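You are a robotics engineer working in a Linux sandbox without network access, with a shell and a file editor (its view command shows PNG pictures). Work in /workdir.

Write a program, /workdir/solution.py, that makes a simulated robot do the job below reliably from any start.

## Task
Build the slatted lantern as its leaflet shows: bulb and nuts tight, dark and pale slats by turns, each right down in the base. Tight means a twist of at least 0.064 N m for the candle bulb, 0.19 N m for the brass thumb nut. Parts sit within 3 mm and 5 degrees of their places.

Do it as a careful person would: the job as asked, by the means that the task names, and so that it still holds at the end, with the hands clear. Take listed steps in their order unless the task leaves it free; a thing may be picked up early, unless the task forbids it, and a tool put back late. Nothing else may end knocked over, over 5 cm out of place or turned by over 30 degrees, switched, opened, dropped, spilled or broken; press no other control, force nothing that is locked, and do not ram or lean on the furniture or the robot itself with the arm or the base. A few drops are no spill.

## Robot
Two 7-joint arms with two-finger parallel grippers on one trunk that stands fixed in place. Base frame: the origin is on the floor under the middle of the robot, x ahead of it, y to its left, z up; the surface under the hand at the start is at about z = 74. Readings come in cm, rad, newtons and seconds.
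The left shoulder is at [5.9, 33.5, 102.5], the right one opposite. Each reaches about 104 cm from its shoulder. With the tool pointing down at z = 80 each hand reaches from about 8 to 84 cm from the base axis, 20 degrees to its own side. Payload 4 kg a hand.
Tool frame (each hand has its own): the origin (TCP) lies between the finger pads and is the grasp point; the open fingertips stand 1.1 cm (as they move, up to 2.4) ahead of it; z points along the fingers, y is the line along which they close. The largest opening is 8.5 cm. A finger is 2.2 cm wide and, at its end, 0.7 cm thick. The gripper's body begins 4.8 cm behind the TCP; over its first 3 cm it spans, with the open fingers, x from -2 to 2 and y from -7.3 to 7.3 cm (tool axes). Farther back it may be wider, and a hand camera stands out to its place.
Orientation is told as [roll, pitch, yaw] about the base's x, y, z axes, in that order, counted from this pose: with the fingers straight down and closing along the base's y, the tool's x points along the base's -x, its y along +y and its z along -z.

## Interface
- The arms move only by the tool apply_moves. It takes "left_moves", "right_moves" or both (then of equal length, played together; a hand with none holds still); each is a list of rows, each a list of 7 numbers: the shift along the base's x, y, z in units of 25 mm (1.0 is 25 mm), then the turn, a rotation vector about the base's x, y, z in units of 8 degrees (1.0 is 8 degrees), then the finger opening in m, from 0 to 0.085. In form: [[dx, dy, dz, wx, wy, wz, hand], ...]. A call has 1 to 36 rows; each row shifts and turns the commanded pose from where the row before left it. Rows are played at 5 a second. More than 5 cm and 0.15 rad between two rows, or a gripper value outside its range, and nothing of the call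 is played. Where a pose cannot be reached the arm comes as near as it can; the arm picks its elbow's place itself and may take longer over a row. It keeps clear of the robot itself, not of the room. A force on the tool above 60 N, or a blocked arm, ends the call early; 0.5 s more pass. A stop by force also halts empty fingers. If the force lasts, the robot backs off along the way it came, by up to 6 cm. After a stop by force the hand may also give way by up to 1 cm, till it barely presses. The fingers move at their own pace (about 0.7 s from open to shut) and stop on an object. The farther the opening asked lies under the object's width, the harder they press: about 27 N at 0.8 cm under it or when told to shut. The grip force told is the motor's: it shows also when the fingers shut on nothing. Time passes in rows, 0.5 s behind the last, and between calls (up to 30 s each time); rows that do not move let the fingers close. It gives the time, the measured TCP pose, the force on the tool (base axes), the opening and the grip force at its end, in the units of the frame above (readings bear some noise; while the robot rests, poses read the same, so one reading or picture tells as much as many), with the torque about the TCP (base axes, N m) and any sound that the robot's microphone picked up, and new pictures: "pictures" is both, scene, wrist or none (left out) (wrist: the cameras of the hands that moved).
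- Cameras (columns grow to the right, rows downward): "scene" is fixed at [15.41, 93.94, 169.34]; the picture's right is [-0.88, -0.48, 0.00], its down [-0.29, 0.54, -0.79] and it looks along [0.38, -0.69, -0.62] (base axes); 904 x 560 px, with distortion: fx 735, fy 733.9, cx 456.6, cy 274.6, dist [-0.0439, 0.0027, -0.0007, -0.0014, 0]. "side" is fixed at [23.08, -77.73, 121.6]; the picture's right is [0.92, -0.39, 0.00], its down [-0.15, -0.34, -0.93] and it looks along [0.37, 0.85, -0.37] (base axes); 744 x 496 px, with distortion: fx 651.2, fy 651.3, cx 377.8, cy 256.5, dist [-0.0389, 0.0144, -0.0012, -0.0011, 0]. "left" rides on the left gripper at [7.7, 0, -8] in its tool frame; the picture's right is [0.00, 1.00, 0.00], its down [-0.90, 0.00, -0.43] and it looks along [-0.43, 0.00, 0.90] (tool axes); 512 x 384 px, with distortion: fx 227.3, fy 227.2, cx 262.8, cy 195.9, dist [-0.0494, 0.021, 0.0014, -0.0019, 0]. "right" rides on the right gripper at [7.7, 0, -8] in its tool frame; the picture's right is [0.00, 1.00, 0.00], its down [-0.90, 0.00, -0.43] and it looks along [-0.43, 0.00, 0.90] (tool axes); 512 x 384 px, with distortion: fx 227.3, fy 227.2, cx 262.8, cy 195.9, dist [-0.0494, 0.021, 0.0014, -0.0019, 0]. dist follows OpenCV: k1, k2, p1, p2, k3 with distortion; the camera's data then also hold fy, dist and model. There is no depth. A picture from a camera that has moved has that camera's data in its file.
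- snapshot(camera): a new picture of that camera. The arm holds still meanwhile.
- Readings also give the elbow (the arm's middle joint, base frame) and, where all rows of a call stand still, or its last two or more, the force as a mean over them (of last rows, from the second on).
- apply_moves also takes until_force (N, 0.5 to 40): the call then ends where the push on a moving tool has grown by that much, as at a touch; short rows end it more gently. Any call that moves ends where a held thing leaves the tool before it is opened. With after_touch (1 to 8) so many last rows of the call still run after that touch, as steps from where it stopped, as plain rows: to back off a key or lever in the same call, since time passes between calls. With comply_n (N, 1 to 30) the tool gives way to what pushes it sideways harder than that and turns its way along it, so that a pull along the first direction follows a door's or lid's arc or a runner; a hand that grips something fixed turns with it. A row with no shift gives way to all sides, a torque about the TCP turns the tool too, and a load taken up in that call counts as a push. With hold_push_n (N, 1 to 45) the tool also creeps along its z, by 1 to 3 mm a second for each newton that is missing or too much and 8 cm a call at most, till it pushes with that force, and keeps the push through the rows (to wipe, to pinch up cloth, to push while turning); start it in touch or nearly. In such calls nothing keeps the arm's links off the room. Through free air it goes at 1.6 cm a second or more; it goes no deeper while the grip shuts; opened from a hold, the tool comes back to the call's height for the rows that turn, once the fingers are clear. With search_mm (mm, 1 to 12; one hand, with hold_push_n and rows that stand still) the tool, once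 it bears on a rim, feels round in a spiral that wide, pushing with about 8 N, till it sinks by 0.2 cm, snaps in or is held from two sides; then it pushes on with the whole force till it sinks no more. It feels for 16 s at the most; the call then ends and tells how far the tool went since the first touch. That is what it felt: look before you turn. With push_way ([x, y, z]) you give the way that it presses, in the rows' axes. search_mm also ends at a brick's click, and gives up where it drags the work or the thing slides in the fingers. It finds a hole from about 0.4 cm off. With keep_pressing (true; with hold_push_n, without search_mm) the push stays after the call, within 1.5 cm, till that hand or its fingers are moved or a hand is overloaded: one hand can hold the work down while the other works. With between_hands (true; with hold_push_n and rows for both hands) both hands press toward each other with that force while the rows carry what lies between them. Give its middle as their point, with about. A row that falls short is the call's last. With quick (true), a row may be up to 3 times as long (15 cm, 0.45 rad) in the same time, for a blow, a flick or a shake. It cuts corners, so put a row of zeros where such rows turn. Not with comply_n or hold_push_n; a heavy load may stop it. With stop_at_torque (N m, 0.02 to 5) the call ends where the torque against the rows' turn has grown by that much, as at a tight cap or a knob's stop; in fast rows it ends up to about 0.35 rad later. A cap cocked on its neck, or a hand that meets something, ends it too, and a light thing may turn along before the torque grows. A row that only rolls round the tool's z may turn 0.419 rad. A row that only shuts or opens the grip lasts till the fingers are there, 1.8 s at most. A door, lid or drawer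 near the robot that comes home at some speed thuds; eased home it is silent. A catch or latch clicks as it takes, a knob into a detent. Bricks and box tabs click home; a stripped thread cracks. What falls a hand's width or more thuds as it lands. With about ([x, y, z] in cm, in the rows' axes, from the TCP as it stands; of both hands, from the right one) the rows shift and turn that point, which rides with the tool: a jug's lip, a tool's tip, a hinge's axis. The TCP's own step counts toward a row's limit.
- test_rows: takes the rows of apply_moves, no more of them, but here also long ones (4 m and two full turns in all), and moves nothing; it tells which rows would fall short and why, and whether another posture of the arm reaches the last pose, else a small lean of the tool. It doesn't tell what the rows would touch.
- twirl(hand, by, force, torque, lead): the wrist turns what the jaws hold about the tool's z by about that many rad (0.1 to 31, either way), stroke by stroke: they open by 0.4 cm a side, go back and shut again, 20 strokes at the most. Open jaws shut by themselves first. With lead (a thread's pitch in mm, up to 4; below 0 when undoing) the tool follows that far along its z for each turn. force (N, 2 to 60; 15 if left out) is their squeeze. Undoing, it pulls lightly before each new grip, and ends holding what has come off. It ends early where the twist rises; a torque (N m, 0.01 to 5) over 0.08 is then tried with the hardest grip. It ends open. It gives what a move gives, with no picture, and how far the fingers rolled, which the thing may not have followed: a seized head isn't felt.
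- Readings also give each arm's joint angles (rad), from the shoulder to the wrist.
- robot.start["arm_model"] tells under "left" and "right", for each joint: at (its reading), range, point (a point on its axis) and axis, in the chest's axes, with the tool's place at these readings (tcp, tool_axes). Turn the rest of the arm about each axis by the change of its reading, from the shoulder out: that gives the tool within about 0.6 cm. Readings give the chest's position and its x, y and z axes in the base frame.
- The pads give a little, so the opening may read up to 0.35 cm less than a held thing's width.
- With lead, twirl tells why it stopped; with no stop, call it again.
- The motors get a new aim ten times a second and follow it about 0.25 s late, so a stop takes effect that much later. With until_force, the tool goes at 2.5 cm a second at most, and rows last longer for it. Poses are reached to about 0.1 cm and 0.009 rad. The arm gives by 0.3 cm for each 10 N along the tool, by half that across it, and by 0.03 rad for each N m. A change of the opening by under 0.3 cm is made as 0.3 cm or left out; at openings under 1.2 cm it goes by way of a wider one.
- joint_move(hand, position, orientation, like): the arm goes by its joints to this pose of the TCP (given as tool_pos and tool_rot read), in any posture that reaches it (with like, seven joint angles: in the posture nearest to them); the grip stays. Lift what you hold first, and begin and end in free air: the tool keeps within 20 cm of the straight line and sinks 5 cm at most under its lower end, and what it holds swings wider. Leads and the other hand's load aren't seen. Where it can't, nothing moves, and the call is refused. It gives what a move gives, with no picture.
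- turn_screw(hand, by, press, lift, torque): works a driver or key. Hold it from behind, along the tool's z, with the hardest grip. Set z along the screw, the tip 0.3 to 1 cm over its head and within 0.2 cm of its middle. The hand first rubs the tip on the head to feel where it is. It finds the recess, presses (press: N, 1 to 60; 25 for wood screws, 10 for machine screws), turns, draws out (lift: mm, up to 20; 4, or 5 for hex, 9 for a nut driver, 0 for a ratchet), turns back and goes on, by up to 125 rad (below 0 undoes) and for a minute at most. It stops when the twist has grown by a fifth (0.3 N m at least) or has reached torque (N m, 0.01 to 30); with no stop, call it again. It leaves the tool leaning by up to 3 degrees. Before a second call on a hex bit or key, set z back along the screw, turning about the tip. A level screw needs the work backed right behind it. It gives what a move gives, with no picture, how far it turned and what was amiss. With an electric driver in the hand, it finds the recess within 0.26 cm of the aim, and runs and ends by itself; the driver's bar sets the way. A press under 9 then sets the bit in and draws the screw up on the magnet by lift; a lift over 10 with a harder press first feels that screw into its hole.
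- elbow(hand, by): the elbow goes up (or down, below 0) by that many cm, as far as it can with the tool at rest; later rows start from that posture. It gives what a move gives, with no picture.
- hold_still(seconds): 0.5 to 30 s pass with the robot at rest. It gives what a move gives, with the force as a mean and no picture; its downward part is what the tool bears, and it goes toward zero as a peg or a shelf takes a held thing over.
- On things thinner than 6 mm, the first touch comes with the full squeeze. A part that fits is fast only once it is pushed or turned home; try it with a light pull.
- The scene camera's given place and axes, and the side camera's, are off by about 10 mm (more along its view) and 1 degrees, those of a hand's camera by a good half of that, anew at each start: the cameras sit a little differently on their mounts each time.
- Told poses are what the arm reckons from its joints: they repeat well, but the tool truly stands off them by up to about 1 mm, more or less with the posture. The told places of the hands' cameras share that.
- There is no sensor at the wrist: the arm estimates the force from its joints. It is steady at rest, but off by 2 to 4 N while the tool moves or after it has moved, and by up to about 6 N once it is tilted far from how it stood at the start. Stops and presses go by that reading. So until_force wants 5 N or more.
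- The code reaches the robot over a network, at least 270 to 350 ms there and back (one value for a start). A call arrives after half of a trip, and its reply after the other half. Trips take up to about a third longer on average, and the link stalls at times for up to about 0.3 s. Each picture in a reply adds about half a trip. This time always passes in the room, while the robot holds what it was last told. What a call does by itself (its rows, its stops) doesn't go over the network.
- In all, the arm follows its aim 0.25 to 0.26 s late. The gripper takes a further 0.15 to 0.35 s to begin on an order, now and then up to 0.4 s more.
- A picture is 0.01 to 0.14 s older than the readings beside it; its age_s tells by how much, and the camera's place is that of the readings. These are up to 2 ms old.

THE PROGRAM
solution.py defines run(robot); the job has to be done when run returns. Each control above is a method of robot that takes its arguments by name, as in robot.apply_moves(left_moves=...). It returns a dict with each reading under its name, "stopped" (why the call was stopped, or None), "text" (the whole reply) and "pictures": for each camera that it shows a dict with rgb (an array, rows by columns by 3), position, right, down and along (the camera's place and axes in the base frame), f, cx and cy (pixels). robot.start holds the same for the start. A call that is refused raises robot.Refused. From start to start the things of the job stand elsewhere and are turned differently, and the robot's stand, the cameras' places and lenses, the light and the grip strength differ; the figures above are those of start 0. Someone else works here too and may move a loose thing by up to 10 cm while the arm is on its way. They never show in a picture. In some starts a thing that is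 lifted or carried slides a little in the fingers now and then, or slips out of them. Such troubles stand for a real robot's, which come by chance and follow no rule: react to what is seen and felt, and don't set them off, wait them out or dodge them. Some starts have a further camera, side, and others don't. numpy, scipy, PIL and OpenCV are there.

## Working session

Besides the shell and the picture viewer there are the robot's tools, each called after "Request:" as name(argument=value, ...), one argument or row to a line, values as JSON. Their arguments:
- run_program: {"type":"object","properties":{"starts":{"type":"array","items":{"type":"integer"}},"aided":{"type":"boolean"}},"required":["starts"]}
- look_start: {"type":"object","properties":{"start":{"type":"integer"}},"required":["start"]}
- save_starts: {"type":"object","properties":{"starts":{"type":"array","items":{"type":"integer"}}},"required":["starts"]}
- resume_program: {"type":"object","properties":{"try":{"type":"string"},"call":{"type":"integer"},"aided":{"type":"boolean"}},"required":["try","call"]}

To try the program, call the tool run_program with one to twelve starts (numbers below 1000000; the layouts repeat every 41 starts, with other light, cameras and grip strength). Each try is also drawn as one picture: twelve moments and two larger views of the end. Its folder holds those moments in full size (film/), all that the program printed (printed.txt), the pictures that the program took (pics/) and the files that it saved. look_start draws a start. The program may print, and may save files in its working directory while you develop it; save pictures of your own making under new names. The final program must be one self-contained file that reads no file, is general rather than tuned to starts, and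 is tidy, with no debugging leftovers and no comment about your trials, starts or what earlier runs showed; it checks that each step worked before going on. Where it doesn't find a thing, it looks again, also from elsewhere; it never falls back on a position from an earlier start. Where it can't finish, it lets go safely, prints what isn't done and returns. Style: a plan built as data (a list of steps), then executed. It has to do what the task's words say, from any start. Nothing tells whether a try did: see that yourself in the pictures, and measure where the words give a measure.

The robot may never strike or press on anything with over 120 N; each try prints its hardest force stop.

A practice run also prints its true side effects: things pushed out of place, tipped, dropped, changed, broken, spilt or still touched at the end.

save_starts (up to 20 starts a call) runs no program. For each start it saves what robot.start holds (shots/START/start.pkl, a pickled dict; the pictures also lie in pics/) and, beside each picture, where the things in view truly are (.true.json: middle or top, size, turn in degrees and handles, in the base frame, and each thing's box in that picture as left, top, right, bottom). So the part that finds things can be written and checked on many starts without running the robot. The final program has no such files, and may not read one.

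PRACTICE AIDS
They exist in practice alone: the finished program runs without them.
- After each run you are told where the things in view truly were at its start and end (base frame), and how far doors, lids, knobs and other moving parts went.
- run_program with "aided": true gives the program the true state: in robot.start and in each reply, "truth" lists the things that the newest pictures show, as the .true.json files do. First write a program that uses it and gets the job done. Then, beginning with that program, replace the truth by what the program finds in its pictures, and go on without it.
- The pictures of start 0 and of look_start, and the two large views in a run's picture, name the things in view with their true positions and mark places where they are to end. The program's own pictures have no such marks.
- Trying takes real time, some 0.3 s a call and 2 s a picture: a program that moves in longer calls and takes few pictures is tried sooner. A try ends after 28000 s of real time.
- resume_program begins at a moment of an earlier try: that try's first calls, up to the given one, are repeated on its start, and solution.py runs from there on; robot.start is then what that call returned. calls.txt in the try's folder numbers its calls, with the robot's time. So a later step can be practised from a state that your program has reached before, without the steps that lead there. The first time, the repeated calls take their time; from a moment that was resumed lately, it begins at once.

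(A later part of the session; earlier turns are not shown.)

```bash
cd /workdir/dev; ./lg 031_start128 24 | head -150
```

```text
STEP 24 call 675 t=1861.7 real 6277: pale slat into the right side
 pick 675 right [55.12 -21.24 94.12] yaw 0 lean 35 open 2.3 cost 1.18
 sight 677 r pale slat: [56.13 -21.56 75.59] ax [0.1 2.4] hd -0.1 moved [0.19 -0.02 0.01] 1.4deg merit 0.66 seen 0.82
 sight 683 r pale slat: [68.63 0.16 95.17] ax [0.5 0.] hd -1.0 moved [-0.07 0.03 -0.04] 0.4deg merit 0.76 seen 1.00
 watch 683 [67.74 21.31 98.9] yaw -105 lean 35
 sight 686 lr pale slat: [68.63 0.14 92.14] ax [0.3 0.1] hd -0.3 moved [-0.01 -0.15 -0.07] 0.6deg merit 0.81 seen 1.52 | frame off [0.08 0.02 0.01] 0.0
 steer 688 x2 miss [0.01 0.01 0.02] ax [0.02 0.03] tool [68.06 0.36 110.85] yaw -1 lean 35
 lower 690 short 0.02 miss [0.13 0.08] f [-1.9 -0.5 4.1] op 0.51 
 sight 692 lr pale slat: [70.89 0.2 76.98] ax [-4.5 -0.2] hd -0.5 moved [2.01 -0.05 0.89] 4.8deg merit 0.22 seen 0.57 | frame off [0.07 0.02 0.01] -0.0
 sight 695 lr pale slat: [68.8 0.22 92.09] ax [0.3 0.1] hd -1.1 moved [-1.99 -0.01 0.29] 4.6deg merit 0.70 seen 1.53 | frame off [0.08 0.02 0.01] 0.0
 steer 695 x0 miss [-0.03 0.04 -0.08] ax [-0.01 0.04] tool [68.07 0.34 109.58] yaw -1 lean 34
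 lower 697 short 1.23 miss [0.14 -0.03] f [0.2 -0.4 0.4] op 0.51 TOUCH
 sight 699 lr pale slat: [70.81 -0.14 78.68] ax [-5. 1.3] hd -1.6 moved [1.93 -0.27 1.39] 5.2deg merit 0.16 seen 0.82 | frame off [0.06 0.02 0.01] 0.0
 sight 702 lr pale slat: [68.81 0.18 92.07] ax [0.1 0.4] hd -1.5 moved [-1.92 0.22 -0.14] 5.0deg merit 0.67 seen 1.53 | frame off [0.07 0.02 0.01] 0.1
 steer 705 x3 miss [-0. 0.01 -0.07] ax [-0.55 0.13] tool [67.96 0.44 108.34] yaw -1 lean 35
 lower 707 short 2.57 miss [0.21 0.07] f [-0.8 -2.1 0.4] op 0.51 TOUCH
 sight 709 lr pale slat: [68.86 0.46 79.52] ax [2.2 -0.8] hd -0.8 moved [-0.08 0.24 0.89] 2.7deg merit 0.28 seen 0.71 | frame off [0.08 0.01 0.01] 0.1
 sight 712 lr pale slat: [68.82 0.2 92.06] ax [-0.3 0.8] hd -0.8 moved [0.12 -0.46 -0.14] 3.2deg merit 0.69 seen 1.53 | frame off [0.08 0.02 0.01] 0.0
 steer 713 x1 miss [0.01 0. -0.02] ax [0.03 0.06] tool [68.13 0.15 107.65] yaw -1 lean 34
 lower 715 short 3.38 miss [0.17 -0.11] f [1. 0.1 -1.1] op 0.51 TOUCH
 sight 717 lr pale slat: [68.93 0.01 79.51] ax [-0.4 0.5] hd -0.9 moved [0.04 -0.04 0.07] 0.6deg merit 0.40 seen 0.71 | frame off [0.08 0.01 0.01] 0.1
 sight 720 lr pale slat: [68.86 0.17 92.2] ax [0.3 -0.3] hd -1.0 moved [-0.06 0.2 -0.] 0.8deg merit 0.69 seen 1.53 | frame off [0.08 0.01 0.01] 0.1
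 steer 721 x1 miss [-0.05 0.05 -0.02] ax [0.03 -0.15] tool [68.27 0.22 107.59] yaw -1 lean 34
 lower 723 short 4.22 miss [0.15 0.01] f [-0.1 -1.2 -1.7] op 0.51 TOUCH
 sight 725 lr pale slat: [68.9 0.1 80.29] ax [0. 0.4] hd -1.0 moved [0.02 -0.06 0.01] 0.4deg merit 0.25 seen 0.82 | frame off [0.08 -0.01 0.01] 0.3
 sight 728 lr pale slat: [68.88 0.17 92.17] ax [0.4 0.1] hd -1.3 moved [-0.07 0.04 -0.04] 0.6deg merit 0.66 seen 1.53 | frame off [0.09 0. 0.02] 0.3
 steer 730 x2 miss [0.03 0.01 -0.14] ax [-0.25 -0.01] tool [68.11 0.22 107.5] yaw -1 lean 34
 lower 732 short 3.58 miss [0.03 0.02] f [-0.2 0. -0.3] op 0.51 TOUCH
 sight 734 lr pale slat: [68.26 0.45 79.62] ax [2. -0.9] hd -0.7 moved [-0.5 0.27 -0.02] 1.9deg merit 0.33 seen 0.62 | frame off [0.08 -0. 0.01] 0.3
 sight 737 lr pale slat: [68.81 0.18 92.22] ax [-0.2 0.1] hd -1.1 moved [0.68 -0.28 0.07] 2.5deg merit 0.67 seen 1.53 | frame off [0.08 0.01 0.01] 0.2
 steer 739 x2 miss [-0.05 -0.03 -0.03] ax [0.34 -0.24] tool [68.51 0.13 107.57] yaw -1 lean 33
 lower 741 short 5.19 miss [0.37 -0.03] f [-0.5 0.8 -4.5] op 0.48 TOUCH
 sight 743 lr pale slat: [68.84 0.08 81.16] ax [0.9 0.2] hd -0.9 moved [-0.26 -0.03 -0.1] 0.5deg merit 0.46 seen 0.87 | frame off [0.09 -0.01 0.01] 0.4
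 sight 746 lr pale slat: [68.91 0.11 92.23] ax [1.2 0.1] hd -1.0 moved [-0.03 0.04 -0.2] 0.4deg merit 0.67 seen 1.53 | frame off [0.09 -0.03 0.02] 0.5
 steer 750 x4 miss [-0.02 0.05 -0.02] ax [0.1 0.23] tool [68.17 0.25 107.87] yaw -1 lean 34
 lower 752 short 4.88 miss [-0.04 -0.03] f [0.4 -2.1 1.4] op 0.51 TOUCH
 sight 754 lr pale slat: [69.22 0.07 80.89] ax [-1.8 0.4] hd -0.9 moved [0.52 -0.04 -0.06] 1.9deg merit 0.43 seen 0.92 | frame off [0.08 -0.03 0.02] 0.5
 sight 757 lr pale slat: [68.88 0.14 92.21] ax [-0.9 0.2] hd -0.9 moved [-0.02 -0.03 0.04] 0.3deg merit 0.67 seen 1.53 | frame off [0.08 -0.02 0.01] 0.4
 steer 761 x4 miss [0.02 0.02 0.05] ax [-0.4 0.15] tool [68.24 0.46 107.98] yaw -1 lean 33
 lower 763 short 3.57 miss [0.17 0.03] f [0.6 -2.8 0.8] op 0.51 TOUCH
 sight 765 lr pale slat: [68.84 0.2 79.58] ax [0.4 -0.] hd -1.0 moved [-0.08 0.04 -0.05] 0.5deg merit 0.41 seen 0.74 | frame off [0.08 -0. 0.02] 0.5
 sight 768 lr pale slat: [68.88 0.17 92.12] ax [-0. 0.9] hd -0.5 moved [0.16 -0.23 -0.07] 1.2deg merit 0.69 seen 1.53 | frame off [0.08 -0. 0.02] 0.3
 steer 769 x1 miss [-0.01 0.02 0.03] ax [0.17 -0.1] tool [68.31 -0.05 108.1] yaw -2 lean 32
 lower 771 short 4.91 miss [0.16 -0.07] f [-0.1 -0.1 -0.4] op 0.48 TOUCH
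 sight 773 lr pale slat: [68.82 0.25 81.01] ax [0.5 -1.] hd -0.7 moved [-0.08 0.19 0.03] 0.8deg merit 0.47 seen 0.89 | frame off [0.08 0. 0.01] 0.3
pale slat into the right side: the pale slat does not go into its place
 RECOVER 774
 meet 777 right 14 None
 meet 777 right 53 [47.2 -5.25 109.79] yaw -120 lean 30 | take [50.07 0.09 107.64] yaw -119 lean 27 | grip [-1.51 0. 9.5] yaw 0 lean 90 0.5
 sight 779 r pale slat: [54.24 6.76 102.18] ax [-26.8 -50.7] hd -120.1 moved [0.45 -0.02 0.12] 1.6deg merit 0.69 seen 1.00
 sight 782 lr pale slat: [54.15 6.73 102.09] ax [-26.6 -50.6] hd -117.9 moved [-0.08 -0.03 -0.09] 1.0deg merit 0.71 seen 1.91 | frame off [0.06 0.03 0.] 0.2
 sight 785 lr pale slat: [54.13 6.72 102.04] ax [-26.5 -50.7] hd -119.5 moved [-0.02 -0.01 -0.05] 0.2deg merit 0.70 seen 2.00 | frame off [0.06 0.02 0.01] 0.2
 meet 791 left 14 [50. 0.19 107.59] yaw -90 lean 30 | take [50. -7.96 111.59] yaw -90 lean 25 | grip [-0.87 0. 18.54] yaw 0 lean 35 0.5
 sight 793 l pale slat: [50.04 7.42 101.4] ax [-0.2 -58.7] hd -89.3 moved [-0.01 -0.15 -0.19] 1.4deg merit 0.64 seen 0.89
 sight 796 lr pale slat: [50. 7.33 101.32] ax [-0.2 -57.9] hd -89.8 moved [-0.04 -0.1 -0.09] 0.9deg merit 0.55 seen 1.78 | frame off [0.08 0.02 0.] 0.3
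 sight 799 lr pale slat: [49.99 7.29 101.27] ax [-0.3 -57.5] hd -90.9 moved [-0.01 -0.04 -0.05] 0.4deg merit 0.55 seen 1.63 | frame off [0.08 0.03 0.01] 0.2
pale slat into the right side: the right hand did not get hold of the pale slat
 RECOVER 804
 meet 807 left 14 [50.06 0.28 107.59] yaw -90 lean 30 | take [49.99 -7.71 111.93] yaw -90 lean 23 | grip [-0.87 0. 18.54] yaw 0 lean 35 0.5
 sight 809 l pale slat: [50.09 7.36 101.22] ax [-0.4 -56.6] hd -90.2 moved [0.08 -0.1 -0.12] 1.0deg merit 0.56 seen 0.87
 sight 812 lr pale slat: [50.01 7.49 101.35] ax [0.1 -57.7] hd -89.3 moved [-0.08 0.12 0.14] 1.2deg merit 0.56 seen 1.75 | frame off [0.08 0.03 0.01] 0.2
 sight 815 lr pale slat: [49.99 7.43 101.29] ax [0.1 -57.3] hd -90.1 moved [-0.02 -0.06 -0.06] 0.4deg merit 0.55 seen 1.65 | frame off [0.07 0.03 0.01] 0.2
pale slat into the right side: the right hand did not get hold of the pale slat
 RECOVER 820
 meet 823 left 14 [50.08 0.29 107.6] yaw -90 lean 30 | take [49.99 -7.69 111.96] yaw -90 lean 22 | grip [-0.87 0. 18.54] yaw 0 lean 35 0.5
 sight 825 l pale slat: [50.07 7.49 101.23] ax [0. -57.1] hd -89.8 moved [0.08 -0.03 -0.03] 0.2deg merit 0.66 seen 0.84
 sight 828 lr pale slat: [50.03 7.51 101.27] ax [0.1 -57.3] hd -89.2 moved [-0.04 0.02 0.04] 0.4deg merit 0.56 seen 1.74 | frame off [0.08 0.03 0.] 0.1
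 sight 831 lr pale slat: [50.03 7.46 101.23] ax [0.1 -56.9] hd -89.5 moved [0. -0.05 -0.04] 0.5deg merit 0.53 seen 1.77 | frame off [0.08 0.03 0.01] 0.1
pale slat into the right side: the right hand did not get hold of the pale slat
 RECOVER 837
 meet 840 left 14 [50.04 0.32 107.58] yaw -90 lean 30 | take [49.99 -7.65 112.01] yaw -90 lean 22 | grip [-0.87 0. 18.54] yaw 0 lean 35 0.5
 sight 842 l pale slat: [50.07 7.35 101.07] ax [-0.4 -56.] hd -89.4 moved [0.05 -0.11 -0.11] 1.0deg merit 0.58 seen 0.86
 sight 845 lr pale slat: [50.01 7.5 101.23] ax [-0.2 -57.3] hd -89.1 moved [-0.06 0.14 0.16] 1.4deg merit 0.58 seen 1.72 | frame off [0.08 0.03 0.01] 0.1
 sight 848 lr pale slat: [50.01 7.47 101.23] ax [-0.1 -57.] hd -88.9 moved [0. -0.03 -0.] 0.5deg merit 0.55 seen 1.75 | frame off [0.08 0.03 0.01] 0.1
pale slat into the right side: the right hand did not get hold of the pale slat
 RECOVER 854
 meet 857 left 14 [50.05 0.32 107.54] yaw -90 lean 30 | take [49.99 -7.66 112.] yaw -90 lean 22 | grip [-0.87 0. 18.54] yaw 0 lean 35 0.5
 sight 859 l pale slat: [50.11 7.36 101.18] ax [-0.7 -56.4] hd -89.9 moved [0.07 -0.07 -0.09] 0.8deg merit 0.58 seen 0.87
 sight 862 lr pale slat: [50.04 7.45 101.29] ax [-0.1 -57.4] hd -88.9 moved [-0.07 0.09 0.11] 1.2deg merit 0.59 seen 1.74 | frame off [0.08 0.02 0.] 0.1
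 sight 865 lr pale slat: [50.05 7.36 101.22] ax [-0.1 -56.7] hd -89.1 moved [0.01 -0.09 -0.07] 0.8deg merit 0.52 seen 1.77 | frame off [0.08 0.03 0.] 0.1
pale slat into the right side: the right hand did not get hold of the pale slat
 RECOVER 870
 meet 873 left 14 [50.03 0.36 107.55] yaw -90 lean 30 | take [50.01 -7.62 112.05] yaw -90 lean 22 | grip [-0.87 0. 18.54] yaw 0 lean 35 0.5
 sight 875 l pale slat: [50.01 7.58 101.29] ax [0.1 -58.4] hd -89.0 moved [0.01 0.18 0.17] 1.9deg merit 0.64 seen 0.86
 sight 878 lr pale slat: [49.98 7.51 101.22] ax [0.1 -57.9] hd -89.7 moved [-0.03 -0.07 -0.07] 0.5deg merit 0.55 seen 1.73 | frame off [0.07 0.02 0.] 0.0
 sight 881 lr pale slat: [49.99 7.41 101.13] ax [0.1 -57.] hd -89.7 moved [0. -0.1 -0.09] 0.9deg merit 0.52 seen 1.79 | frame off [0.07 0.03 0.] 0.0
pale slat into the right side: the right hand did not get hold of the pale slat
 RECOVER 886
 meet 889 left 14 [50.05 0.38 107.59] yaw -90 lean 30 | take [49.99 -7.66 112.] yaw -90 lean 22 | grip [-0.87 0. 18.54] yaw 0 lean 35 0.5
 sight 891 l pale slat: [50.11 7.59 101.4] ax [-0.1 -58.5] hd -88.8 moved [-0.04 0.14 0.12] 1.5deg merit 0.70 seen 0.78
 sight 894 lr pale slat: [50.07 7.6 101.42] ax [-0.1 -58.6] hd -88.9 moved [-0.04 0. 0.02] 0.5deg merit 0.60 seen 1.54 | frame off [0.07 0.03 0.01] 0.0
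 sight 897 lr pale slat: [50.06 7.6 101.44] ax [0. -58.7] hd -88.9 moved [-0. -0. 0.02] 0.5deg merit 0.60 seen 1.60 | frame off [0.06 0.03 0.] 0.1
pale slat into the right side: the right hand did not get hold of the pale slat
STEP 25 call 902 t=2286.4 real 7870: let go
 sight 905 l pale slat: [53.66 22. 96.51] ax [89.5 0.3] hd 41.3 moved [-0.03 0.07 0.22] 1.1deg merit 0.77 seen 0.77
 watch 906 [48.17 11.29 90.53] yaw 45 lean 35
 sight 909 lr pale slat: [53.67 22.01 78.37] ax [88.5 -0.3] hd -12.3 moved [0.04 0.02 -0.36] 1.3deg merit 0.66 seen 1.67 | frame off [0.02 -0.01 0.02] 0.0
 steer 911 x2 miss [0.02 0.04 -0.03] ax [0. 0.04] tool [63. 21.99 80.38] yaw 0 lean 0
 lower 912 short -0.28 miss [0.06 0.03] f [1.4 0.8 -1.5] op 0.48 
 sight 914 lr pale slat: [53.69 21.93 76.76] ax [88.8 0.3] hd -19.9 moved [0. 0.01 0.05] 0.3deg merit 0.64 seen 1.66 | frame off [0.01 0.01 0.01] -0.0
STEP 26 call 916 t=2319.7 real 7935: hands clear
Not done: pale slat into the right side; pale slat into the near side; hands clear
END call 918 t=2327.2 real 7943 pics 279
```

```bash
cd /workdir/dev; cat src/b_arm.py
```

```text
# ----------------------------------------------------------------------------------------------
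# The hand's shape, the arm's reach and its moves
# ----------------------------------------------------------------------------------------------

WIDEST = 8.5
FINGER_SOLIDS = 14                          # so many of the hand's solids lie ahead of its camera
FAR_REACH, NEAR_REACH = 72.6, 27.0          # shoulder to wrist
ROLL_RANGE = (-2.85, 3.3)                   # the last joint; the elbow swings out for the upper end
CAMERA_MOUNT = pose((7.7, 0, -8.05), turn(-0.445 * Y) @ turn(math.pi / 2 * Z))


def fingertip(opening):
    """How far the fingertips stand ahead of the TCP."""
    return 1.1 + 0.93 * (math.sqrt(5.715 ** 2 - (opening / 2 - 0.49) ** 2) - 4.3)


@lru_cache(None)
def hand_solids(opening):
    """The hand in its tool frame, as pairs of a solid and the room to keep round it."""
    tip, half = fingertip(opening), opening / 2
    knuckle = 5.2 + 0.16 * opening, -6.3 - 0.27 * opening
    solids = []
    for s in (-1, 1):
        joint = (0, s * (half + 1.9), tip - 4.5)
        solids += [(box((-1.1, 1.1), (s * half, s * (half + 0.75)), (tip - 3.8, tip)), 0.08),
                   (box((-0.75, 0.75), (s * (half + 0.7), s * (half + 1.3)), (tip - 4.2, tip - 1.6)), 0.15),
                   (box((-1.9, 1.9), (s * (half + 0.1), s * (half + 1.6)), (tip - 5.3, tip - 3.9)), 0.25),
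                   (box((-1.4, 1.4), (s * (half + 1.6), s * (half + 2.9)), (tip - 5.6, tip - 3.9)), 0.25),
                   (bar(joint, (0, s * knuckle[0], knuckle[1] - 0.6), 1.4, 0.7), 0.3),
                   (bar((0, s * (half + 0.8), tip - 4.8), (0, s * 1.3, -7.6), 1.9, 0.6), 0.3)]
    solids += [(box((-2, 2), (-4.2, 4.2), (-10, -6.5)), 0.4),
               (box((-2, 2), (-2, 2), (-6.5, -4.8)), 0.3),
               (rod(3.9, -22, -9.7), 0.4),
               (rod(4.7, -35, -22), 0.8),
               (box((-5.8, -2), (-1.7, 1.7), (-11.8, -8)), 0.4),
               (box((3.5, 7.4), (-4.6, 4.6), (-16.3, -13.4)), 0.5),
               (bar((3.6, 0, -12.1), (7.2, 0, -10.2), 0.6, 0.6), 0.5),
               (bar((7.65, 0, -8.3), (8.75, 0, -10.9), 1.3, 1.4), 0.6)]
    return solids


@lru_cache(None)
def hand_skin(opening):
    """Points on the hand, and the room that each is to keep."""
    skins = [(solid.skin(0.75 if room < 0.2 else 1.0 if room < 0.7 else 1.8), room)
             for solid, room in hand_solids(opening)]
    return np.vstack([s for s, _ in skins]), np.concatenate([np.full(len(s), room) for s, room in skins])


def swing_and_yaw(axes):
    """Splits tool axes into a yaw about the vertical and the level turn that follows it."""
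    swing = turn_between(-Z, axes[:, 2])
    return turn_vector(swing), heading(swing.T @ axes @ DOWN)


def line(a, b, step=2.0, turn_step=0.1):
    """Poses on the straight way from a to b, without a."""
    distance, angle = gap_between(a, b)
    count = max(1, math.ceil(max(distance / step, angle / turn_step)))
    vector = turn_vector(b[:3, :3] @ a[:3, :3].T)
    return [pose(a[:3, 3] + t * (b[:3, 3] - a[:3, 3]), turn(t * vector) @ a[:3, :3])
            for t in np.arange(1, count + 1) / count]


class Arm:
    """One arm: what it can reach, what it was last told, and its moves."""

    def __init__(self, robot, side):
        self.robot, self.side = robot, side
        self.sign = 1 if side == "left" else -1
        model = robot.start["arm_model"][side]
        points = np.array(model["point"]) + robot.start["chest position"]
        tcp = np.array(model["tcp"]) + robot.start["chest position"]
        self.shoulder = points[1]
        self.links = length(points[3] - points[1]), length(points[5] - points[3]), length(tcp - points[5])
        self.read(robot.start)
        self.aim = self.tool.copy()
        self.grip = WIDEST
        self.held = None
        self.lens_error, self.white = np.eye(4), np.full(3, 150.0)
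        self.flange = np.eye(3)
        self.flange = self.joint_axes(self.joints).T @ self.mirror(self.tool[:3, :3])

    def read(self, reply):
        def value(name):
            return np.array(reply[f"{self.side}_{name}"], float)
        self.reply = reply
        self.tool = pose(value("tool_pos"), Rotation.from_euler("xyz", value("tool_rot")).as_matrix() @ DOWN)
        self.force, self.torque = value("contact_force"), value("torque")
        self.opening, self.squeeze = float(value("opening")), float(value("finger_force"))
        self.joints, self.elbow = value("joint angles"), value("elbow")

    # Reach

    def mirror(self, axes):
        flip = np.diag([1.0, self.sign, 1.0])
        return flip @ axes @ flip

    @staticmethod
    def joint_axes(joints):
        axes = np.eye(3)
        for angle, axis in zip(joints, (-Z, Y, Z, Y, Z, Y, Z)):
            axes = axes @ turn(angle * axis)
        return axes

    def wrist(self, tool):
        return tool[:3, 3] - self.links[2] * tool[:3, 2]

    def stretch(self, tool):
        return length(self.wrist(tool) - self.shoulder)

    def elbow_for(self, tool, swivel=0.5):
        """Where the elbow is when it is swung outward from its highest place by the swivel."""
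        upper, fore, _ = self.links
        span = min(max(self.stretch(tool), 12.0), upper + fore - 0.01)
        along = unit(self.wrist(tool) - self.shoulder)
        out = unit(np.cross(Z, along))
        foot = (upper ** 2 - fore ** 2 + span ** 2) / (2 * span)
        away = math.cos(swivel) * np.cross(along, out) + math.sin(swivel) * self.sign * out
        return self.shoulder + foot * along + math.sqrt(upper ** 2 - foot ** 2) * away

    def wrist_joints(self, tool):
        """The bend of the wrist and the roll of the last joint in the usual posture."""
        flip = np.array([1.0, self.sign, 1.0])
        fore = unit(self.wrist(tool) - self.elbow_for(tool)) * flip
        local = (self.mirror(tool[:3, :3]) @ self.flange.T).T @ fore
        roll = math.atan2(local[1], -local[0])
        return math.acos(np.clip(local[2], -1, 1)), (roll - ROLL_RANGE[1]) % (2 * math.pi) + ROLL_RANGE[1] - 2 * math.pi

    def strain(self, tool):
        """0 for an easy pose, rising to 1 at the limit of what the arm can do."""
        stretch = self.stretch(tool)
        bend, roll = self.wrist_joints(tool)
        return max(0.0, (stretch - FAR_REACH) / 4 + 1, (NEAR_REACH - stretch) / 6 + 1, (bend - 1.65) / 0.3,
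                   (0.7 - bend) / 0.4, (roll - ROLL_RANGE[1]) / 0.5 + 1, (ROLL_RANGE[0] - roll) / 0.3 + 1)

    def within_reach(self, tool):
        """The pose, leaned toward the shoulder about its TCP as far as the reach demands."""
        inward = self.shoulder - tool[:3, 3]
        for _ in range(60):
            if self.stretch(tool) <= FAR_REACH and self.wrist_joints(tool)[0] < 1.92:
                break
            tool = turned(tool, DEG * unit(np.cross(-tool[:3, 2], inward)), tool[:3, 3])
        return tool

    def sweep(self, a, b):
        """Poses from a to b that roll the hand the way round that its last joint allows."""
        (swing_a, yaw_a), (swing_b, yaw_b) = swing_and_yaw(a[:3, :3]), swing_and_yaw(b[:3, :3])
        first = self.wrist_joints(a)[1]
        if a is self.tool:
            first = self.joints[6] + wrap(first - self.joints[6])
        least, most = min(first, ROLL_RANGE[0]) - 0.15, max(first, ROLL_RANGE[1]) + 0.15
        for pace, extra in product((1, 0.5, 2), (0, 2 * math.pi, -2 * math.pi)):
            yaw = wrap(yaw_b - yaw_a) + extra
            count = max(1, math.ceil(max(length(b[:3, 3] - a[:3, 3]) / 4,
                                         (abs(yaw) + length(swing_b - swing_a)) / 0.14)))
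            path = [self.within_reach(pose(a[:3, 3] + t ** pace * (b[:3, 3] - a[:3, 3]),
                                           turn(swing_a + t ** pace * (swing_b - swing_a))
                                           @ facing(yaw_a + t * yaw, 0)))
                    for t in np.arange(1, count + 1) / count]
            rolls = [first] + [self.wrist_joints(p)[1] for p in path]
            steady = np.unwrap(rolls)
            if abs(steady[-1] - rolls[-1]) < 1 and least < steady.min() and steady.max() < most:
                return path
        return None

    def forearm(self, tool=None):
        if tool is None:
            return bar(self.wrist(self.tool), self.elbow, 5, 5, "rod")
        return bar(self.wrist(tool), self.elbow_for(tool), 5, 5, "rod")

    def solids(self, tool=None, opening=None):
        """The hand and the forearm, where they stand or at a pose."""
        hand = hand_solids(round(self.opening if opening is None else opening, 1))
        return [solid.at(self.tool if tool is None else tool) for solid, _ in hand] + [self.forearm(tool)]

    def load(self):
        """Where the held part is."""
        return self.tool @ self.held.offset

    def grips_something(self, width):
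        return width - 0.3 < self.opening < width + 0.45

    # Moves

    def rows(self, path, rest=0, quick=False):
        rows, last = [], self.aim
        for goal in path:
            for p in line(last, goal, 4.8, 0.3 if quick else 0.145):
                rows.append([*((p[:3, 3] - last[:3, 3]) / 2.5), *(turn_vector(p[:3, :3] @ last[:3, :3].T) / (8 * DEG))])
                last = p
        return [[float(v) for v in (*row, self.grip / 100)] for row in rows + [[0] * 6] * rest]

    def follow(self, path, rest=0, **options):
        """Plays a path; tells why it ended early, or None."""
        rows = self.rows(path, rest, "quick" in options)
        size = math.ceil(len(rows) / math.ceil(len(rows) / 36))
        for first in range(0, len(rows), size):
            self.read(self.robot.apply_moves(**{f"{self.side}_moves": rows[first:first + size]}, **options))
            if self.reply["stopped"]:
                break
        goal = path[-1] if path else self.aim
        distance, angle = gap_between(self.tool, goal)
        missed = "the arm fell short" if distance > 1.2 or angle > 0.07 else None
        self.aim = self.tool.copy() if self.reply["stopped"] or missed else goal.copy()
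        return self.reply["stopped"] or missed

    def go(self, path, exact=True):
        """Plays a path through free air; unless it is to be exact, the arm may fall short of its end."""
        self.aim = self.tool.copy()
        why = self.follow(path) if path else None
        if why and (exact or self.reply["stopped"]):
            raise Trouble(f"the {self.side} arm stopped: {why}")
        if self.held and not self.grips_something(self.held.width):
            raise Trouble(f"the {self.held.part.kind.name} slipped out of the {self.side} hand")

    def nudge(self, goal, step=2.0, **options):
        """A straight move that gets the measured pose to the goal; the arm's aims lie 1 mm and 0.5 degrees apart."""
        swing = turn_vector(goal[:3, :3] @ self.tool[:3, :3].T)
        axes = turn(swing * (np.abs(swing) > 0.33 * DEG)) @ self.aim[:3, :3]
        position = self.aim[:3, 3] + np.round(goal[:3, 3] - self.tool[:3, 3], 1)
        return self.follow(line(self.aim, pose(position, axes), step), **options)

    def unwind(self):
        """Brings a shoulder that is folded over backward into the usual posture, in which the arm reaches farther."""
        if self.joints[1] < 0 and abs(self.joints[0]) > math.pi / 2:
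            self.go(line(self.tool, shifted(self.tool, max(110 - self.tool[2, 3], 0) * Z)))
            like = wrap(self.joints * (1, -1, 1, 1, 1, 1, 1) + (math.pi, 0, math.pi, 0, 0, 0, 0))
            self.read(self.robot.joint_move(hand=self.side, position=self.reply[f"{self.side}_tool_pos"],
                                            orientation=self.reply[f"{self.side}_tool_rot"], like=like.tolist()))
            self.aim = self.tool.copy()

        self.grip = min(max(opening, 0.0), WIDEST)
        self.follow([], rest=1)
```

```bash
cd /workdir/dev; cat src/d_plan.py
```

```text
# ----------------------------------------------------------------------------------------------
# Choosing grips and ways
# ----------------------------------------------------------------------------------------------

RELEASE_PLAY = 0.9                          # how much wider the fingers open to let a part go
MEETING, APPROACH = (50.0, 0.0, 106.0), 7.0  # where the hands pass a part on, and their straight way to it
ALL_WAYS = (X, Y, Z, -X, -Y, -Z)


def grip_pose(kind, hold, lean, flush=(-Z,), steep=0.55):
    """The tool's pose in a part's frame. Along the flush ways, steep fingers do not stand out beyond the part."""
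    height, depth, width = hold
    axes = facing(math.pi / 2 * (kind in SLATS and width > 1), lean)
    tip = height * Z + depth * axes[:, 2]
    for way in flush:
        if way @ axes[:, 2] > steep:
            tip -= way * max(tip @ way + 1.1 * abs(way @ axes[:, 0]) + 0.15 - (kind.skin() @ way).max(), 0)
    return pose(tip - fingertip(width) * axes[:, 2], axes)


@lru_cache(None)
def grips(kind, leans=None):
    """The ways to hold a kind of part: a cost, the tool's pose in the part's frame and the width.

    These are the usual grips, or else the side holds at some leans in degrees."""
    if leans is None:
        ways = [(0.6 * rank + 0.5 * abs(lean * DEG) + 0.6 * (lean < 0), hold, lean, () if kind.stand else (-Z,), 0.55)
                for (rank, hold), lean in product(enumerate(kind.holds), kind.leans)]
    else:
        shallower = (0, 2), (0.3, 0.55), (0.5, 0.45)
        ways = [(0.1 * rank + cost, hold, lean, ALL_WAYS, steep)
                for (rank, hold), lean, (cost, steep) in product(enumerate(kind.side_holds), leans, shallower)]
    found = {}
    for (cost, hold, lean, flush, steep), side in product(ways, (-5.75, 5.75) if kind is FRAME else (0,)):
        grip = shifted(grip_pose(kind, hold, lean * DEG, flush, steep), side * Y)
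        if leans is None or room_along([grip], hold[2], kind.solids, cap=0.1) > -0.2:
            found.setdefault(grip.round(3).tobytes(), (cost, grip, hold[2]))
    return list(found.values())


def makeshift_grips(kind):
    return grips(kind, tuple(range(-165, 181, 15)))


def end_for_end(kind, place):
    return place @ pose(kind.height * Z, DOWN)


def spins(kind, place):
    """The poses in which a part is the same as at a place; one of them has its y axis level."""
    if kind.spins > 4:
        axis = place[:3, 2]
        side = unit(np.cross(Z, axis)) if abs(axis[2]) < math.cos(3 * DEG) else unit(np.cross(axis, X))
        place = pose(place[:3, 3], np.column_stack([np.cross(side, axis), side, axis]))
    return [end @ pose(axes=turn(2 * math.pi * k / kind.spins * Z))
            for end in [place, end_for_end(kind, place)][:1 + kind.reversible] for k in range(kind.spins)]


def twin(kind, place, like):
    """Of the poses in which a part is the same as at a place, the one that is turned most like another."""
    if kind.reversible and place[:3, 2] @ like[:3, 2] < 0:
        place = end_for_end(kind, place)
    if kind.spins > 4:
        return pose(place[:3, 3], turn_between(like[:3, 2], place[:3, 2]) @ like[:3, :3])
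    return min(spins(kind, place), key=lambda p: gap_between(p, like)[1])


def room_along(path, opening, solids, held=None, cap=1.5):
    """The least room that the hand, and what it holds, has along a path."""
    points, margins = hand_skin(round(opening, 1))
    if held is not None:
        load = carry(held.offset, held.part.kind.skin())
        points, margins = np.vstack([points, load]), np.concatenate([margins, np.full(len(load), 0.1)])
    least = cap
    for first in range(0, len(path), 4):
        least = min(least, clearance(np.array([carry(p, points) for p in path[first:first + 4]]), margins, solids, cap))
        if least < -0.5:
            break
    return least


def room_between(arm, tools, other, other_tool):
    """The least room between one arm at some poses and the other at one."""
    points = np.vstack([carry(other_tool, hand_skin(WIDEST)[0][::2]), other.forearm(other_tool).skin(4)])
    return clearance(points, 0.5, [solid for tool in tools for solid in arm.solids(tool)], 4)


def lowest(tool, held=None):
    """The height of the lowest point of a hand and of what it holds."""
    load = [] if held is None else [carry(held.offset, held.part.kind.skin())]
    return carry(tool, np.vstack([hand_skin(WIDEST / 2)[0], *load]))[:, 2].min()


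def rise_needed(tool, ceiling, held=None):
    return max(ceiling - lowest(tool, held), 0.0)


def column(arm, foot, straight, rise, step=2.0):
    """Poses from a pose upward: upright as far as straight, then leaning as the reach demands."""
    rise = max(rise, straight)
    heights = np.unique(np.concatenate([np.linspace(0, straight, math.ceil(straight / step) + 1),
                                        np.linspace(straight, rise, math.ceil((rise - straight) / step) + 1)]))
    return [shifted(foot, h * Z) if h <= straight else arm.within_reach(shifted(foot, h * Z)) for h in heights]


def column_cost(arm, bench, foot, straight, opening, held, bound, leeway):
    """What it costs to come down onto a pose and to leave it again; infinite where it cannot be done."""
    if foot[2, 2] > -0.3:
        return math.inf
    strain = max(arm.strain(foot), arm.strain(shifted(foot, straight * Z)))
    cost = 1.5 * strain ** 2 + 0.1 * abs(arm.wrist_joints(foot)[1] - 2.0) + 0.08 * max(-arm.sign * foot[1, 3] - 5, 0)
    if strain > 1 + leeway or cost >= bound:
        return math.inf
    solids = bench.solids(held.part)
    if room_along([foot], opening, solids, cap=0.1) < -leeway:
        return math.inf
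    underside = carry(foot @ held.offset, held.part.kind.skin())[:, 2].min()
    tall = [solid for solid in solids if solid.extent()[1][2] > underside + 0.4]
    path = column(arm, foot, straight, rise_needed(foot, bench.ceiling(), held))
    cost += 0.3 * max(arm.strain(p) for p in path[::3]) ** 2 + gap_between(path[0], path[-1])[1]
    free = [p for p in path if p[2, 3] - foot[2, 3] > straight + 0.01]
    room = min(room_along(path, opening, tall), room_along(free, opening, tall, held) + 0.5 * held.interim)
    return math.inf if room < -leeway else cost + 0.6 * (1.5 - room) ** 2


def best_column(arm, bench, held, place, straight, opening, bound=math.inf, leeway=0.0):
    """The cost and the tool's pose of the cheapest way to have a held part at a place; no pose where there is none."""
    best = bound, None
    tools = [p @ inverse(held.offset) for p in spins(held.part.kind, place)]
    for tool in sorted((tool for tool in tools if tool[2, 2] < -0.3), key=arm.strain):
        cost = column_cost(arm, bench, tool, straight, opening, held, best[0], leeway)
        if cost < best[0]:
            best = cost, tool
    return best


@dataclass
class Transfer:
    """How a part gets from where it lies to a place."""
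    arm: Arm
    held: Hold
    pick: np.ndarray
    opening: float
    cost: float


def draw_out(bench, part):
    """How far a part is lifted straight up from where it rests."""
    if tilt(part.place) > 15 * DEG:
        return 0.8
    if bench.surrounds(part):
        return max(bench.lantern[2, 3] + ROD_TIP + 0.3 - part.place[2, 3], 0.8)
    return 3.6 if part.kind in (SLEEVE, *SLATS) else 2.2 if part.kind in (BULB, FRAME) else 0.8


def openings(width):
    """How wide the fingers may open to go round a part, and what that costs."""
    return (min(width + 1.8, WIDEST), 0.0), (width + 0.7, 0.5)


def best_transfer(arms, bench, parts, place, straight, choice):
    """The cheapest way to take one of the parts to a place with one of some grips, or None."""
    best, kind = None, parts[0].kind
    for arm, (cost, grip, width) in product(arms, choice):
        bound = best.cost if best else math.inf
        holds = [Hold(part, inverse(grip), width) for part in parts]
        if not any((p @ grip)[2, 2] < -0.3 for part in parts for p in spins(kind, part.place)):
            continue
        more, put = best_column(arm, bench, holds[0], place, straight, width + RELEASE_PLAY, bound - cost)
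        for held, (opening, extra) in product(holds, openings(width)) if put is not None else ():
            spent, part = cost + more + extra, held.part
            last, pick = best_column(arm, bench, held, part.place, draw_out(bench, part), opening, bound - spent)
            if pick is not None:
                bound = spent + last
                best = Transfer(arm, held, pick, opening, bound)
    return best


def placing_grips(arm, bench, part, place, straight):
    """The usual grips with which an arm can put a part at a place, with what that costs."""
    found = [(cost, grip, width,
              *best_column(arm, bench, Hold(part, inverse(grip), width), place, straight, width + RELEASE_PLAY))
             for cost, grip, width in grips(part.kind)]
    return [(cost + more, grip, width) for cost, grip, width, more, tool in found if tool is not None]


def best_pick(handicaps, bench, part, bound=math.inf):
    """The cheapest way for one of some arms to get hold of a part anyhow, or None."""
    best, options = None, []
    for place, (cost, grip, width) in product(spins(part.kind, part.place), makeshift_grips(part.kind)):
        tool = place @ grip
        if tool[2, 2] < -0.45:
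            cost += 0.8 * math.acos(min(-tool[2, 2], 1)) + 1.5 * abs(tool[2, 1])
            options += [(cost + handicap + extra, arm, tool, Hold(part, inverse(grip), width, True), opening)
                        for (arm, handicap), (opening, extra) in product(handicaps.items(), openings(width))]
    for least, arm, tool, held, opening in sorted(options, key=lambda option: option[0]):
        if least >= bound:
            break
        cost = least + column_cost(arm, bench, tool, draw_out(bench, part), opening, held, bound - least, 0.0)
        if cost < bound:
            best, bound = Transfer(arm, held, tool, opening, cost), cost
    return best


def best_handover(giver, taker, bench, choice):
    """The poses of both hands at which the taker gets one of some grips on the giver's part, and its hold; or None."""
    held, part, fits = giver.held, giver.held.part, []
    hand = [solid for solid, _ in hand_solids(round(held.width + RELEASE_PLAY, 1))]
    for (cost, grip, width), place in product(choice, spins(part.kind, held.offset)):
        tool = place @ grip
        apart = [tool] + [p for d in (2, 4, APPROACH) for p in (tool @ pose(-d * Z), shifted(tool, d * Z))]
        room = room_along(apart, width + RELEASE_PLAY, hand)
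        if room > 0.15:
            fits.append((cost + (1.5 - room) ** 2, tool, Hold(part, inverse(grip), width)))
    middle = carry(held.offset, part.kind.height / 2 * Z)
    poses = [pose(MEETING, facing(-giver.sign * yaw * DEG, lean * DEG) @ turn(roll * DEG * Z)) @ pose(-middle)
             for yaw, lean, roll in product(range(30, 121, 30), (30, 50, 70, 90), range(0, 360, 30))]
    poses = [(strain, p) for strain, p in ((giver.strain(p), p) for p in poses) if strain < 0.8]
    options = []
    for (cost, tool, hold), (strain, given) in product(sorted(fits, key=lambda fit: fit[0])[:16], poses):
        taken = given @ tool
        strain = max(strain, taker.strain(taken)) if taken[2, 2] < 0.05 else math.inf
        if strain < 0.8:
            options.append((cost + 2 * strain + (1 + taken[2, 2]) ** 2 + (1 + given[2, 2]) ** 2, given, taken, hold))
    for _, given, taken, hold in sorted(options, key=lambda option: option[0]):
        ends = [(giver, given), (taker, taken),
                (giver, given @ pose(-APPROACH * Z)), (taker, taken @ pose(-APPROACH * Z))]
        forearms = (clearance(giver.forearm(given).skin(3), 0, taker.solids(taken), 4),
                    clearance(taker.forearm(taken).skin(3), 0, giver.solids(given), 4))
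        if min(forearms) > 3 and all(arm.strain(tool) < 0.9 and room_along([tool], WIDEST, bench.solids(part)) > 1
                                     for arm, tool in ends):
            return given, taken, hold
    return None


def best_stroke(arms, bench, nut):
    """The arm, and its poses from the first to the last, that turn a nut clockwise the farthest in one grip."""
    best = None, []
    solids, width = bench.solids(nut), NUT.holds[0][2]
    for lean, arm in product((0, 10, 15, 20, 25, 30, -15, -20, -25, -30), arms):
        grip = grip_pose(NUT, NUT.holds[0], lean * DEG)
        tools = [pose(nut.place[:3, 3], turn(-15 * k * DEG * Z)) @ grip for k in range(24)]
        rolls = [arm.wrist_joints(tool)[1] for tool in tools]
        easy = [arm.strain(tool) < 0.95 and roll < 3.0 for tool, roll in zip(tools, rolls)]
        if sum(easy) > len(best[1]):
            free = [ok and room_along([tool], width + RELEASE_PLAY, solids, cap=0.1) >= 0
                    for ok, tool in zip(easy, tools)]
            for first in range(24):
                run = list(takewhile(lambda k: free[k] and (k == first or abs(rolls[k] - rolls[k - 1]) < 1),
                                     ((first + n) % 24 for n in range(24))))
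                steps = (len(run) - 1) // 3 * 3
                if steps + 1 > max(len(best[1]), 1):
                    best = arm, [tools[k] for k in run[(len(run) - steps - 1) // 2:][:steps + 1]]
    return best


def openness(bench, points, *without):
    """How free some points on the mat are from its edges and from things, tall ones above all."""
    rooms = [solid.distance(points) - 0.1 * (solid.extent()[1][2] - bench.floor)
             for solid in bench.stands + bench.things(*without)]
    return np.min(rooms + [(bench.mat.half - np.abs(carry(inverse(bench.mat.place), points)))[:, :2].min(1) - 1], 0)


def best_poke(arms, bench, part, way, distance):
    """The arm, its opening and the path on which one of its fingers pushes a part along a way; or None."""
    best, solids, middle = (0.0, None), bench.solids(part), part.middle()
    skin = carry(part.place, part.kind.skin()) - middle
    rear = middle + way * min(skin[np.abs(skin @ np.cross(Z, way)) < 1.1] @ way)
    choices = product(arms, (6.2, WIDEST), range(0, 360, 30), (0, 15), (-1, 1), (-0.5, 0.4))
    for arm, opening, yaw, lean, side, height in choices:
        axes = facing(yaw * DEG, lean * DEG)
        tip = np.array([*(rear - 1.9 * way)[:2], max(middle[2] + height, bench.floor + 0.3)])
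        start = pose(tip + axes @ (0, side * (opening / 2 + 0.35), -fingertip(opening)), axes)
        end = shifted(start, (distance + 1.0) * way)
        if (max(arm.strain(start), arm.strain(end)) < 0.9
                and room_along([start], opening, solids + part.solids(), cap=0.1) > 0.05):
            rises = [p for foot in (start, end) for p in column(arm, foot, 1.0, rise_needed(foot, bench.ceiling()))]
            room = room_along(line(start, end, 1.0) + rises, opening, solids)
            worth = room / (2 + height + max(-arm.sign * start[1, 3], 0) / 5)
            if worth > best[0]:
                best = worth, (arm, opening, [start] + line(start, end, 0.3))
    return best[1]


def best_shove(arms, bench, part):
    """The push that best gets a part to where it is easily taken, or None."""
    options, skin = [], carry(part.place, part.kind.skin())
    for angle in range(0, 360, 15):
        way, snug = turn(angle * DEG * Z) @ X, 0.1
        for distance in range(1, 12):
            snug = min(snug, clearance(skin + distance * way, 0, [bench.mat, *bench.things(part)], 0.1))
            room = openness(bench, part.middle() + distance * way[None], part)[0]
            if snug > -0.25 and distance > 1 and room > 0:
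                options.append((0.15 * distance - 2 * snug - 0.5 * min(room, 2), angle, way, distance))
    hopeless, place = set(), part.place
    for _, angle, way, distance in sorted(options, key=lambda option: option[0]):
        if angle not in hopeless:
            part.place = shifted(place, distance * way)
            easy = best_pick(dict.fromkeys(arms, 0), bench, part, 2.0)
            part.place = place
            poke = easy and best_poke(arms, bench, part, way, distance)
            if poke:
                return poke
            hopeless |= {angle} if easy else set()
    return None


def route(arm, goal, bench, other):
    """A path from where the arm stands to a pose that keeps clear of the things and of the other arm, or None."""
    start, best, opening = arm.tool, (0.0, None), max(arm.grip, arm.opening)
    solids = bench.solids(arm.held and arm.held.part)

    def raised(p, extra):
        return arm.within_reach(shifted(p, rise_needed(p, bench.ceiling() + extra, arm.held) * Z))

    def drawn_in(p):
        return arm.within_reach(shifted(p, (arm.shoulder + (42, 0, 0) - p[:3, 3]) * (1, 0.5, 0)))

    def room(path):
        apart = room_between(arm, path[::3], other, other.tool)
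        return min(room_along(path, opening, solids, arm.held),
                   room_along(path, opening, other.solids(), arm.held, 3) / 2, apart / 2)

    high, back = (raised(start, 3), raised(goal, 3)), arm.within_reach(start @ pose(-7 * Z))
    aside = [arm.within_reach(shifted(p, 12 * arm.sign * Y)) for p in high]
    enough = min(1.2, room([start]), room([goal])) - 0.05
    for stops in ([], [raised(start, 0), raised(goal, 0)], high, [aside[0], aside[1], high[1]], [aside[0], aside[1]],
                  [high[0], drawn_in(high[0]), drawn_in(high[1]), high[1]], [raised(start, 9), raised(goal, 9)],
                  [back, drawn_in(high[0]), drawn_in(high[1]), high[1]],
                  [drawn_in(start), drawn_in(high[0]), drawn_in(high[1]), high[1]]):
        stops = [start, *(stop for stop in stops if max(gap_between(stop, start)) > 1e-4), goal]
        legs = [arm.sweep(a, b) for a, b in zip(stops, stops[1:]) if max(gap_between(a, b)) > 1e-4]
        if any(leg is None for leg in legs):
            continue
        path = [p for leg in legs for p in leg] or [goal]
        if min(arm.stretch(p) for p in path) < NEAR_REACH - 1:
            continue
        least = room([p for a, b in zip([start] + path, path) for p in line(a, b, 1.6, 0.1)])
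        if least >= enough:
            return path
        if least > best[0]:
            best = least, path
    return best[1]


def best_lookout(arm, bench, worker, tools, held):
    """The pose from which the idle hand best sees a part that the other holds at some poses."""
    kind, solids = held.part.kind, bench.solids(held.part)
    places = [tool @ held.offset for tool in (tools[0], tools[-1])]
    target = np.mean([carry(place, (0, 0, 0.3 * kind.height)) for place in places], 0)
    scenes = [(carry(place, kind.core()), worker.solids(tool, held.width) + bench.things(held.part))
              for place, tool in zip(places, (tools[0], tools[-1]))]

    def worth(tool):
        eye, along = (tool @ CAMERA_MOUNT)[:3, [3, 2]].T
        sight = unit(target - eye)
        if arm.strain(tool) > 0.9 or angle_between(sight, along) > 22 * DEG or length(target - eye) > 34:
            return 0.0
        shares = [1 - np.any([solid.blocks(eye, points, -0.1) for solid in screens], 0).mean()
                  for points, screens in scenes]
        across = 0.4 + min(abs(sight @ tools[0][:3, 1]), 0.7)
        return (0.1 + 0.3 * shares[0] + 0.6 * shares[1]) * across * (2 - length(target - eye) / 60)

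    options = [(1.25 * worth(arm.tool), arm.tool)]
    for yaw, lean, distance in product(range(0, 360, 15), (20, 35), (24, 30)):
        camera = pose(axes=facing(yaw * DEG, lean * DEG)) @ CAMERA_MOUNT
        tool = pose(target - distance * camera[:3, 2], camera[:3, :3]) @ inverse(CAMERA_MOUNT)
        ease = 1 - 0.15 * arm.strain(tool) - 0.02 * abs(arm.wrist_joints(tool)[1] - arm.joints[6])
        options.append((worth(tool) * ease, tool))
    for value, tool in sorted(options, key=lambda option: -option[0]):
        if (value > 0 and room_along([tool], WIDEST, solids) > 1.2
                and room_between(worker, tools[::3] + tools[-1:], arm, tool) > 2.5):
            return tool
    return None
```

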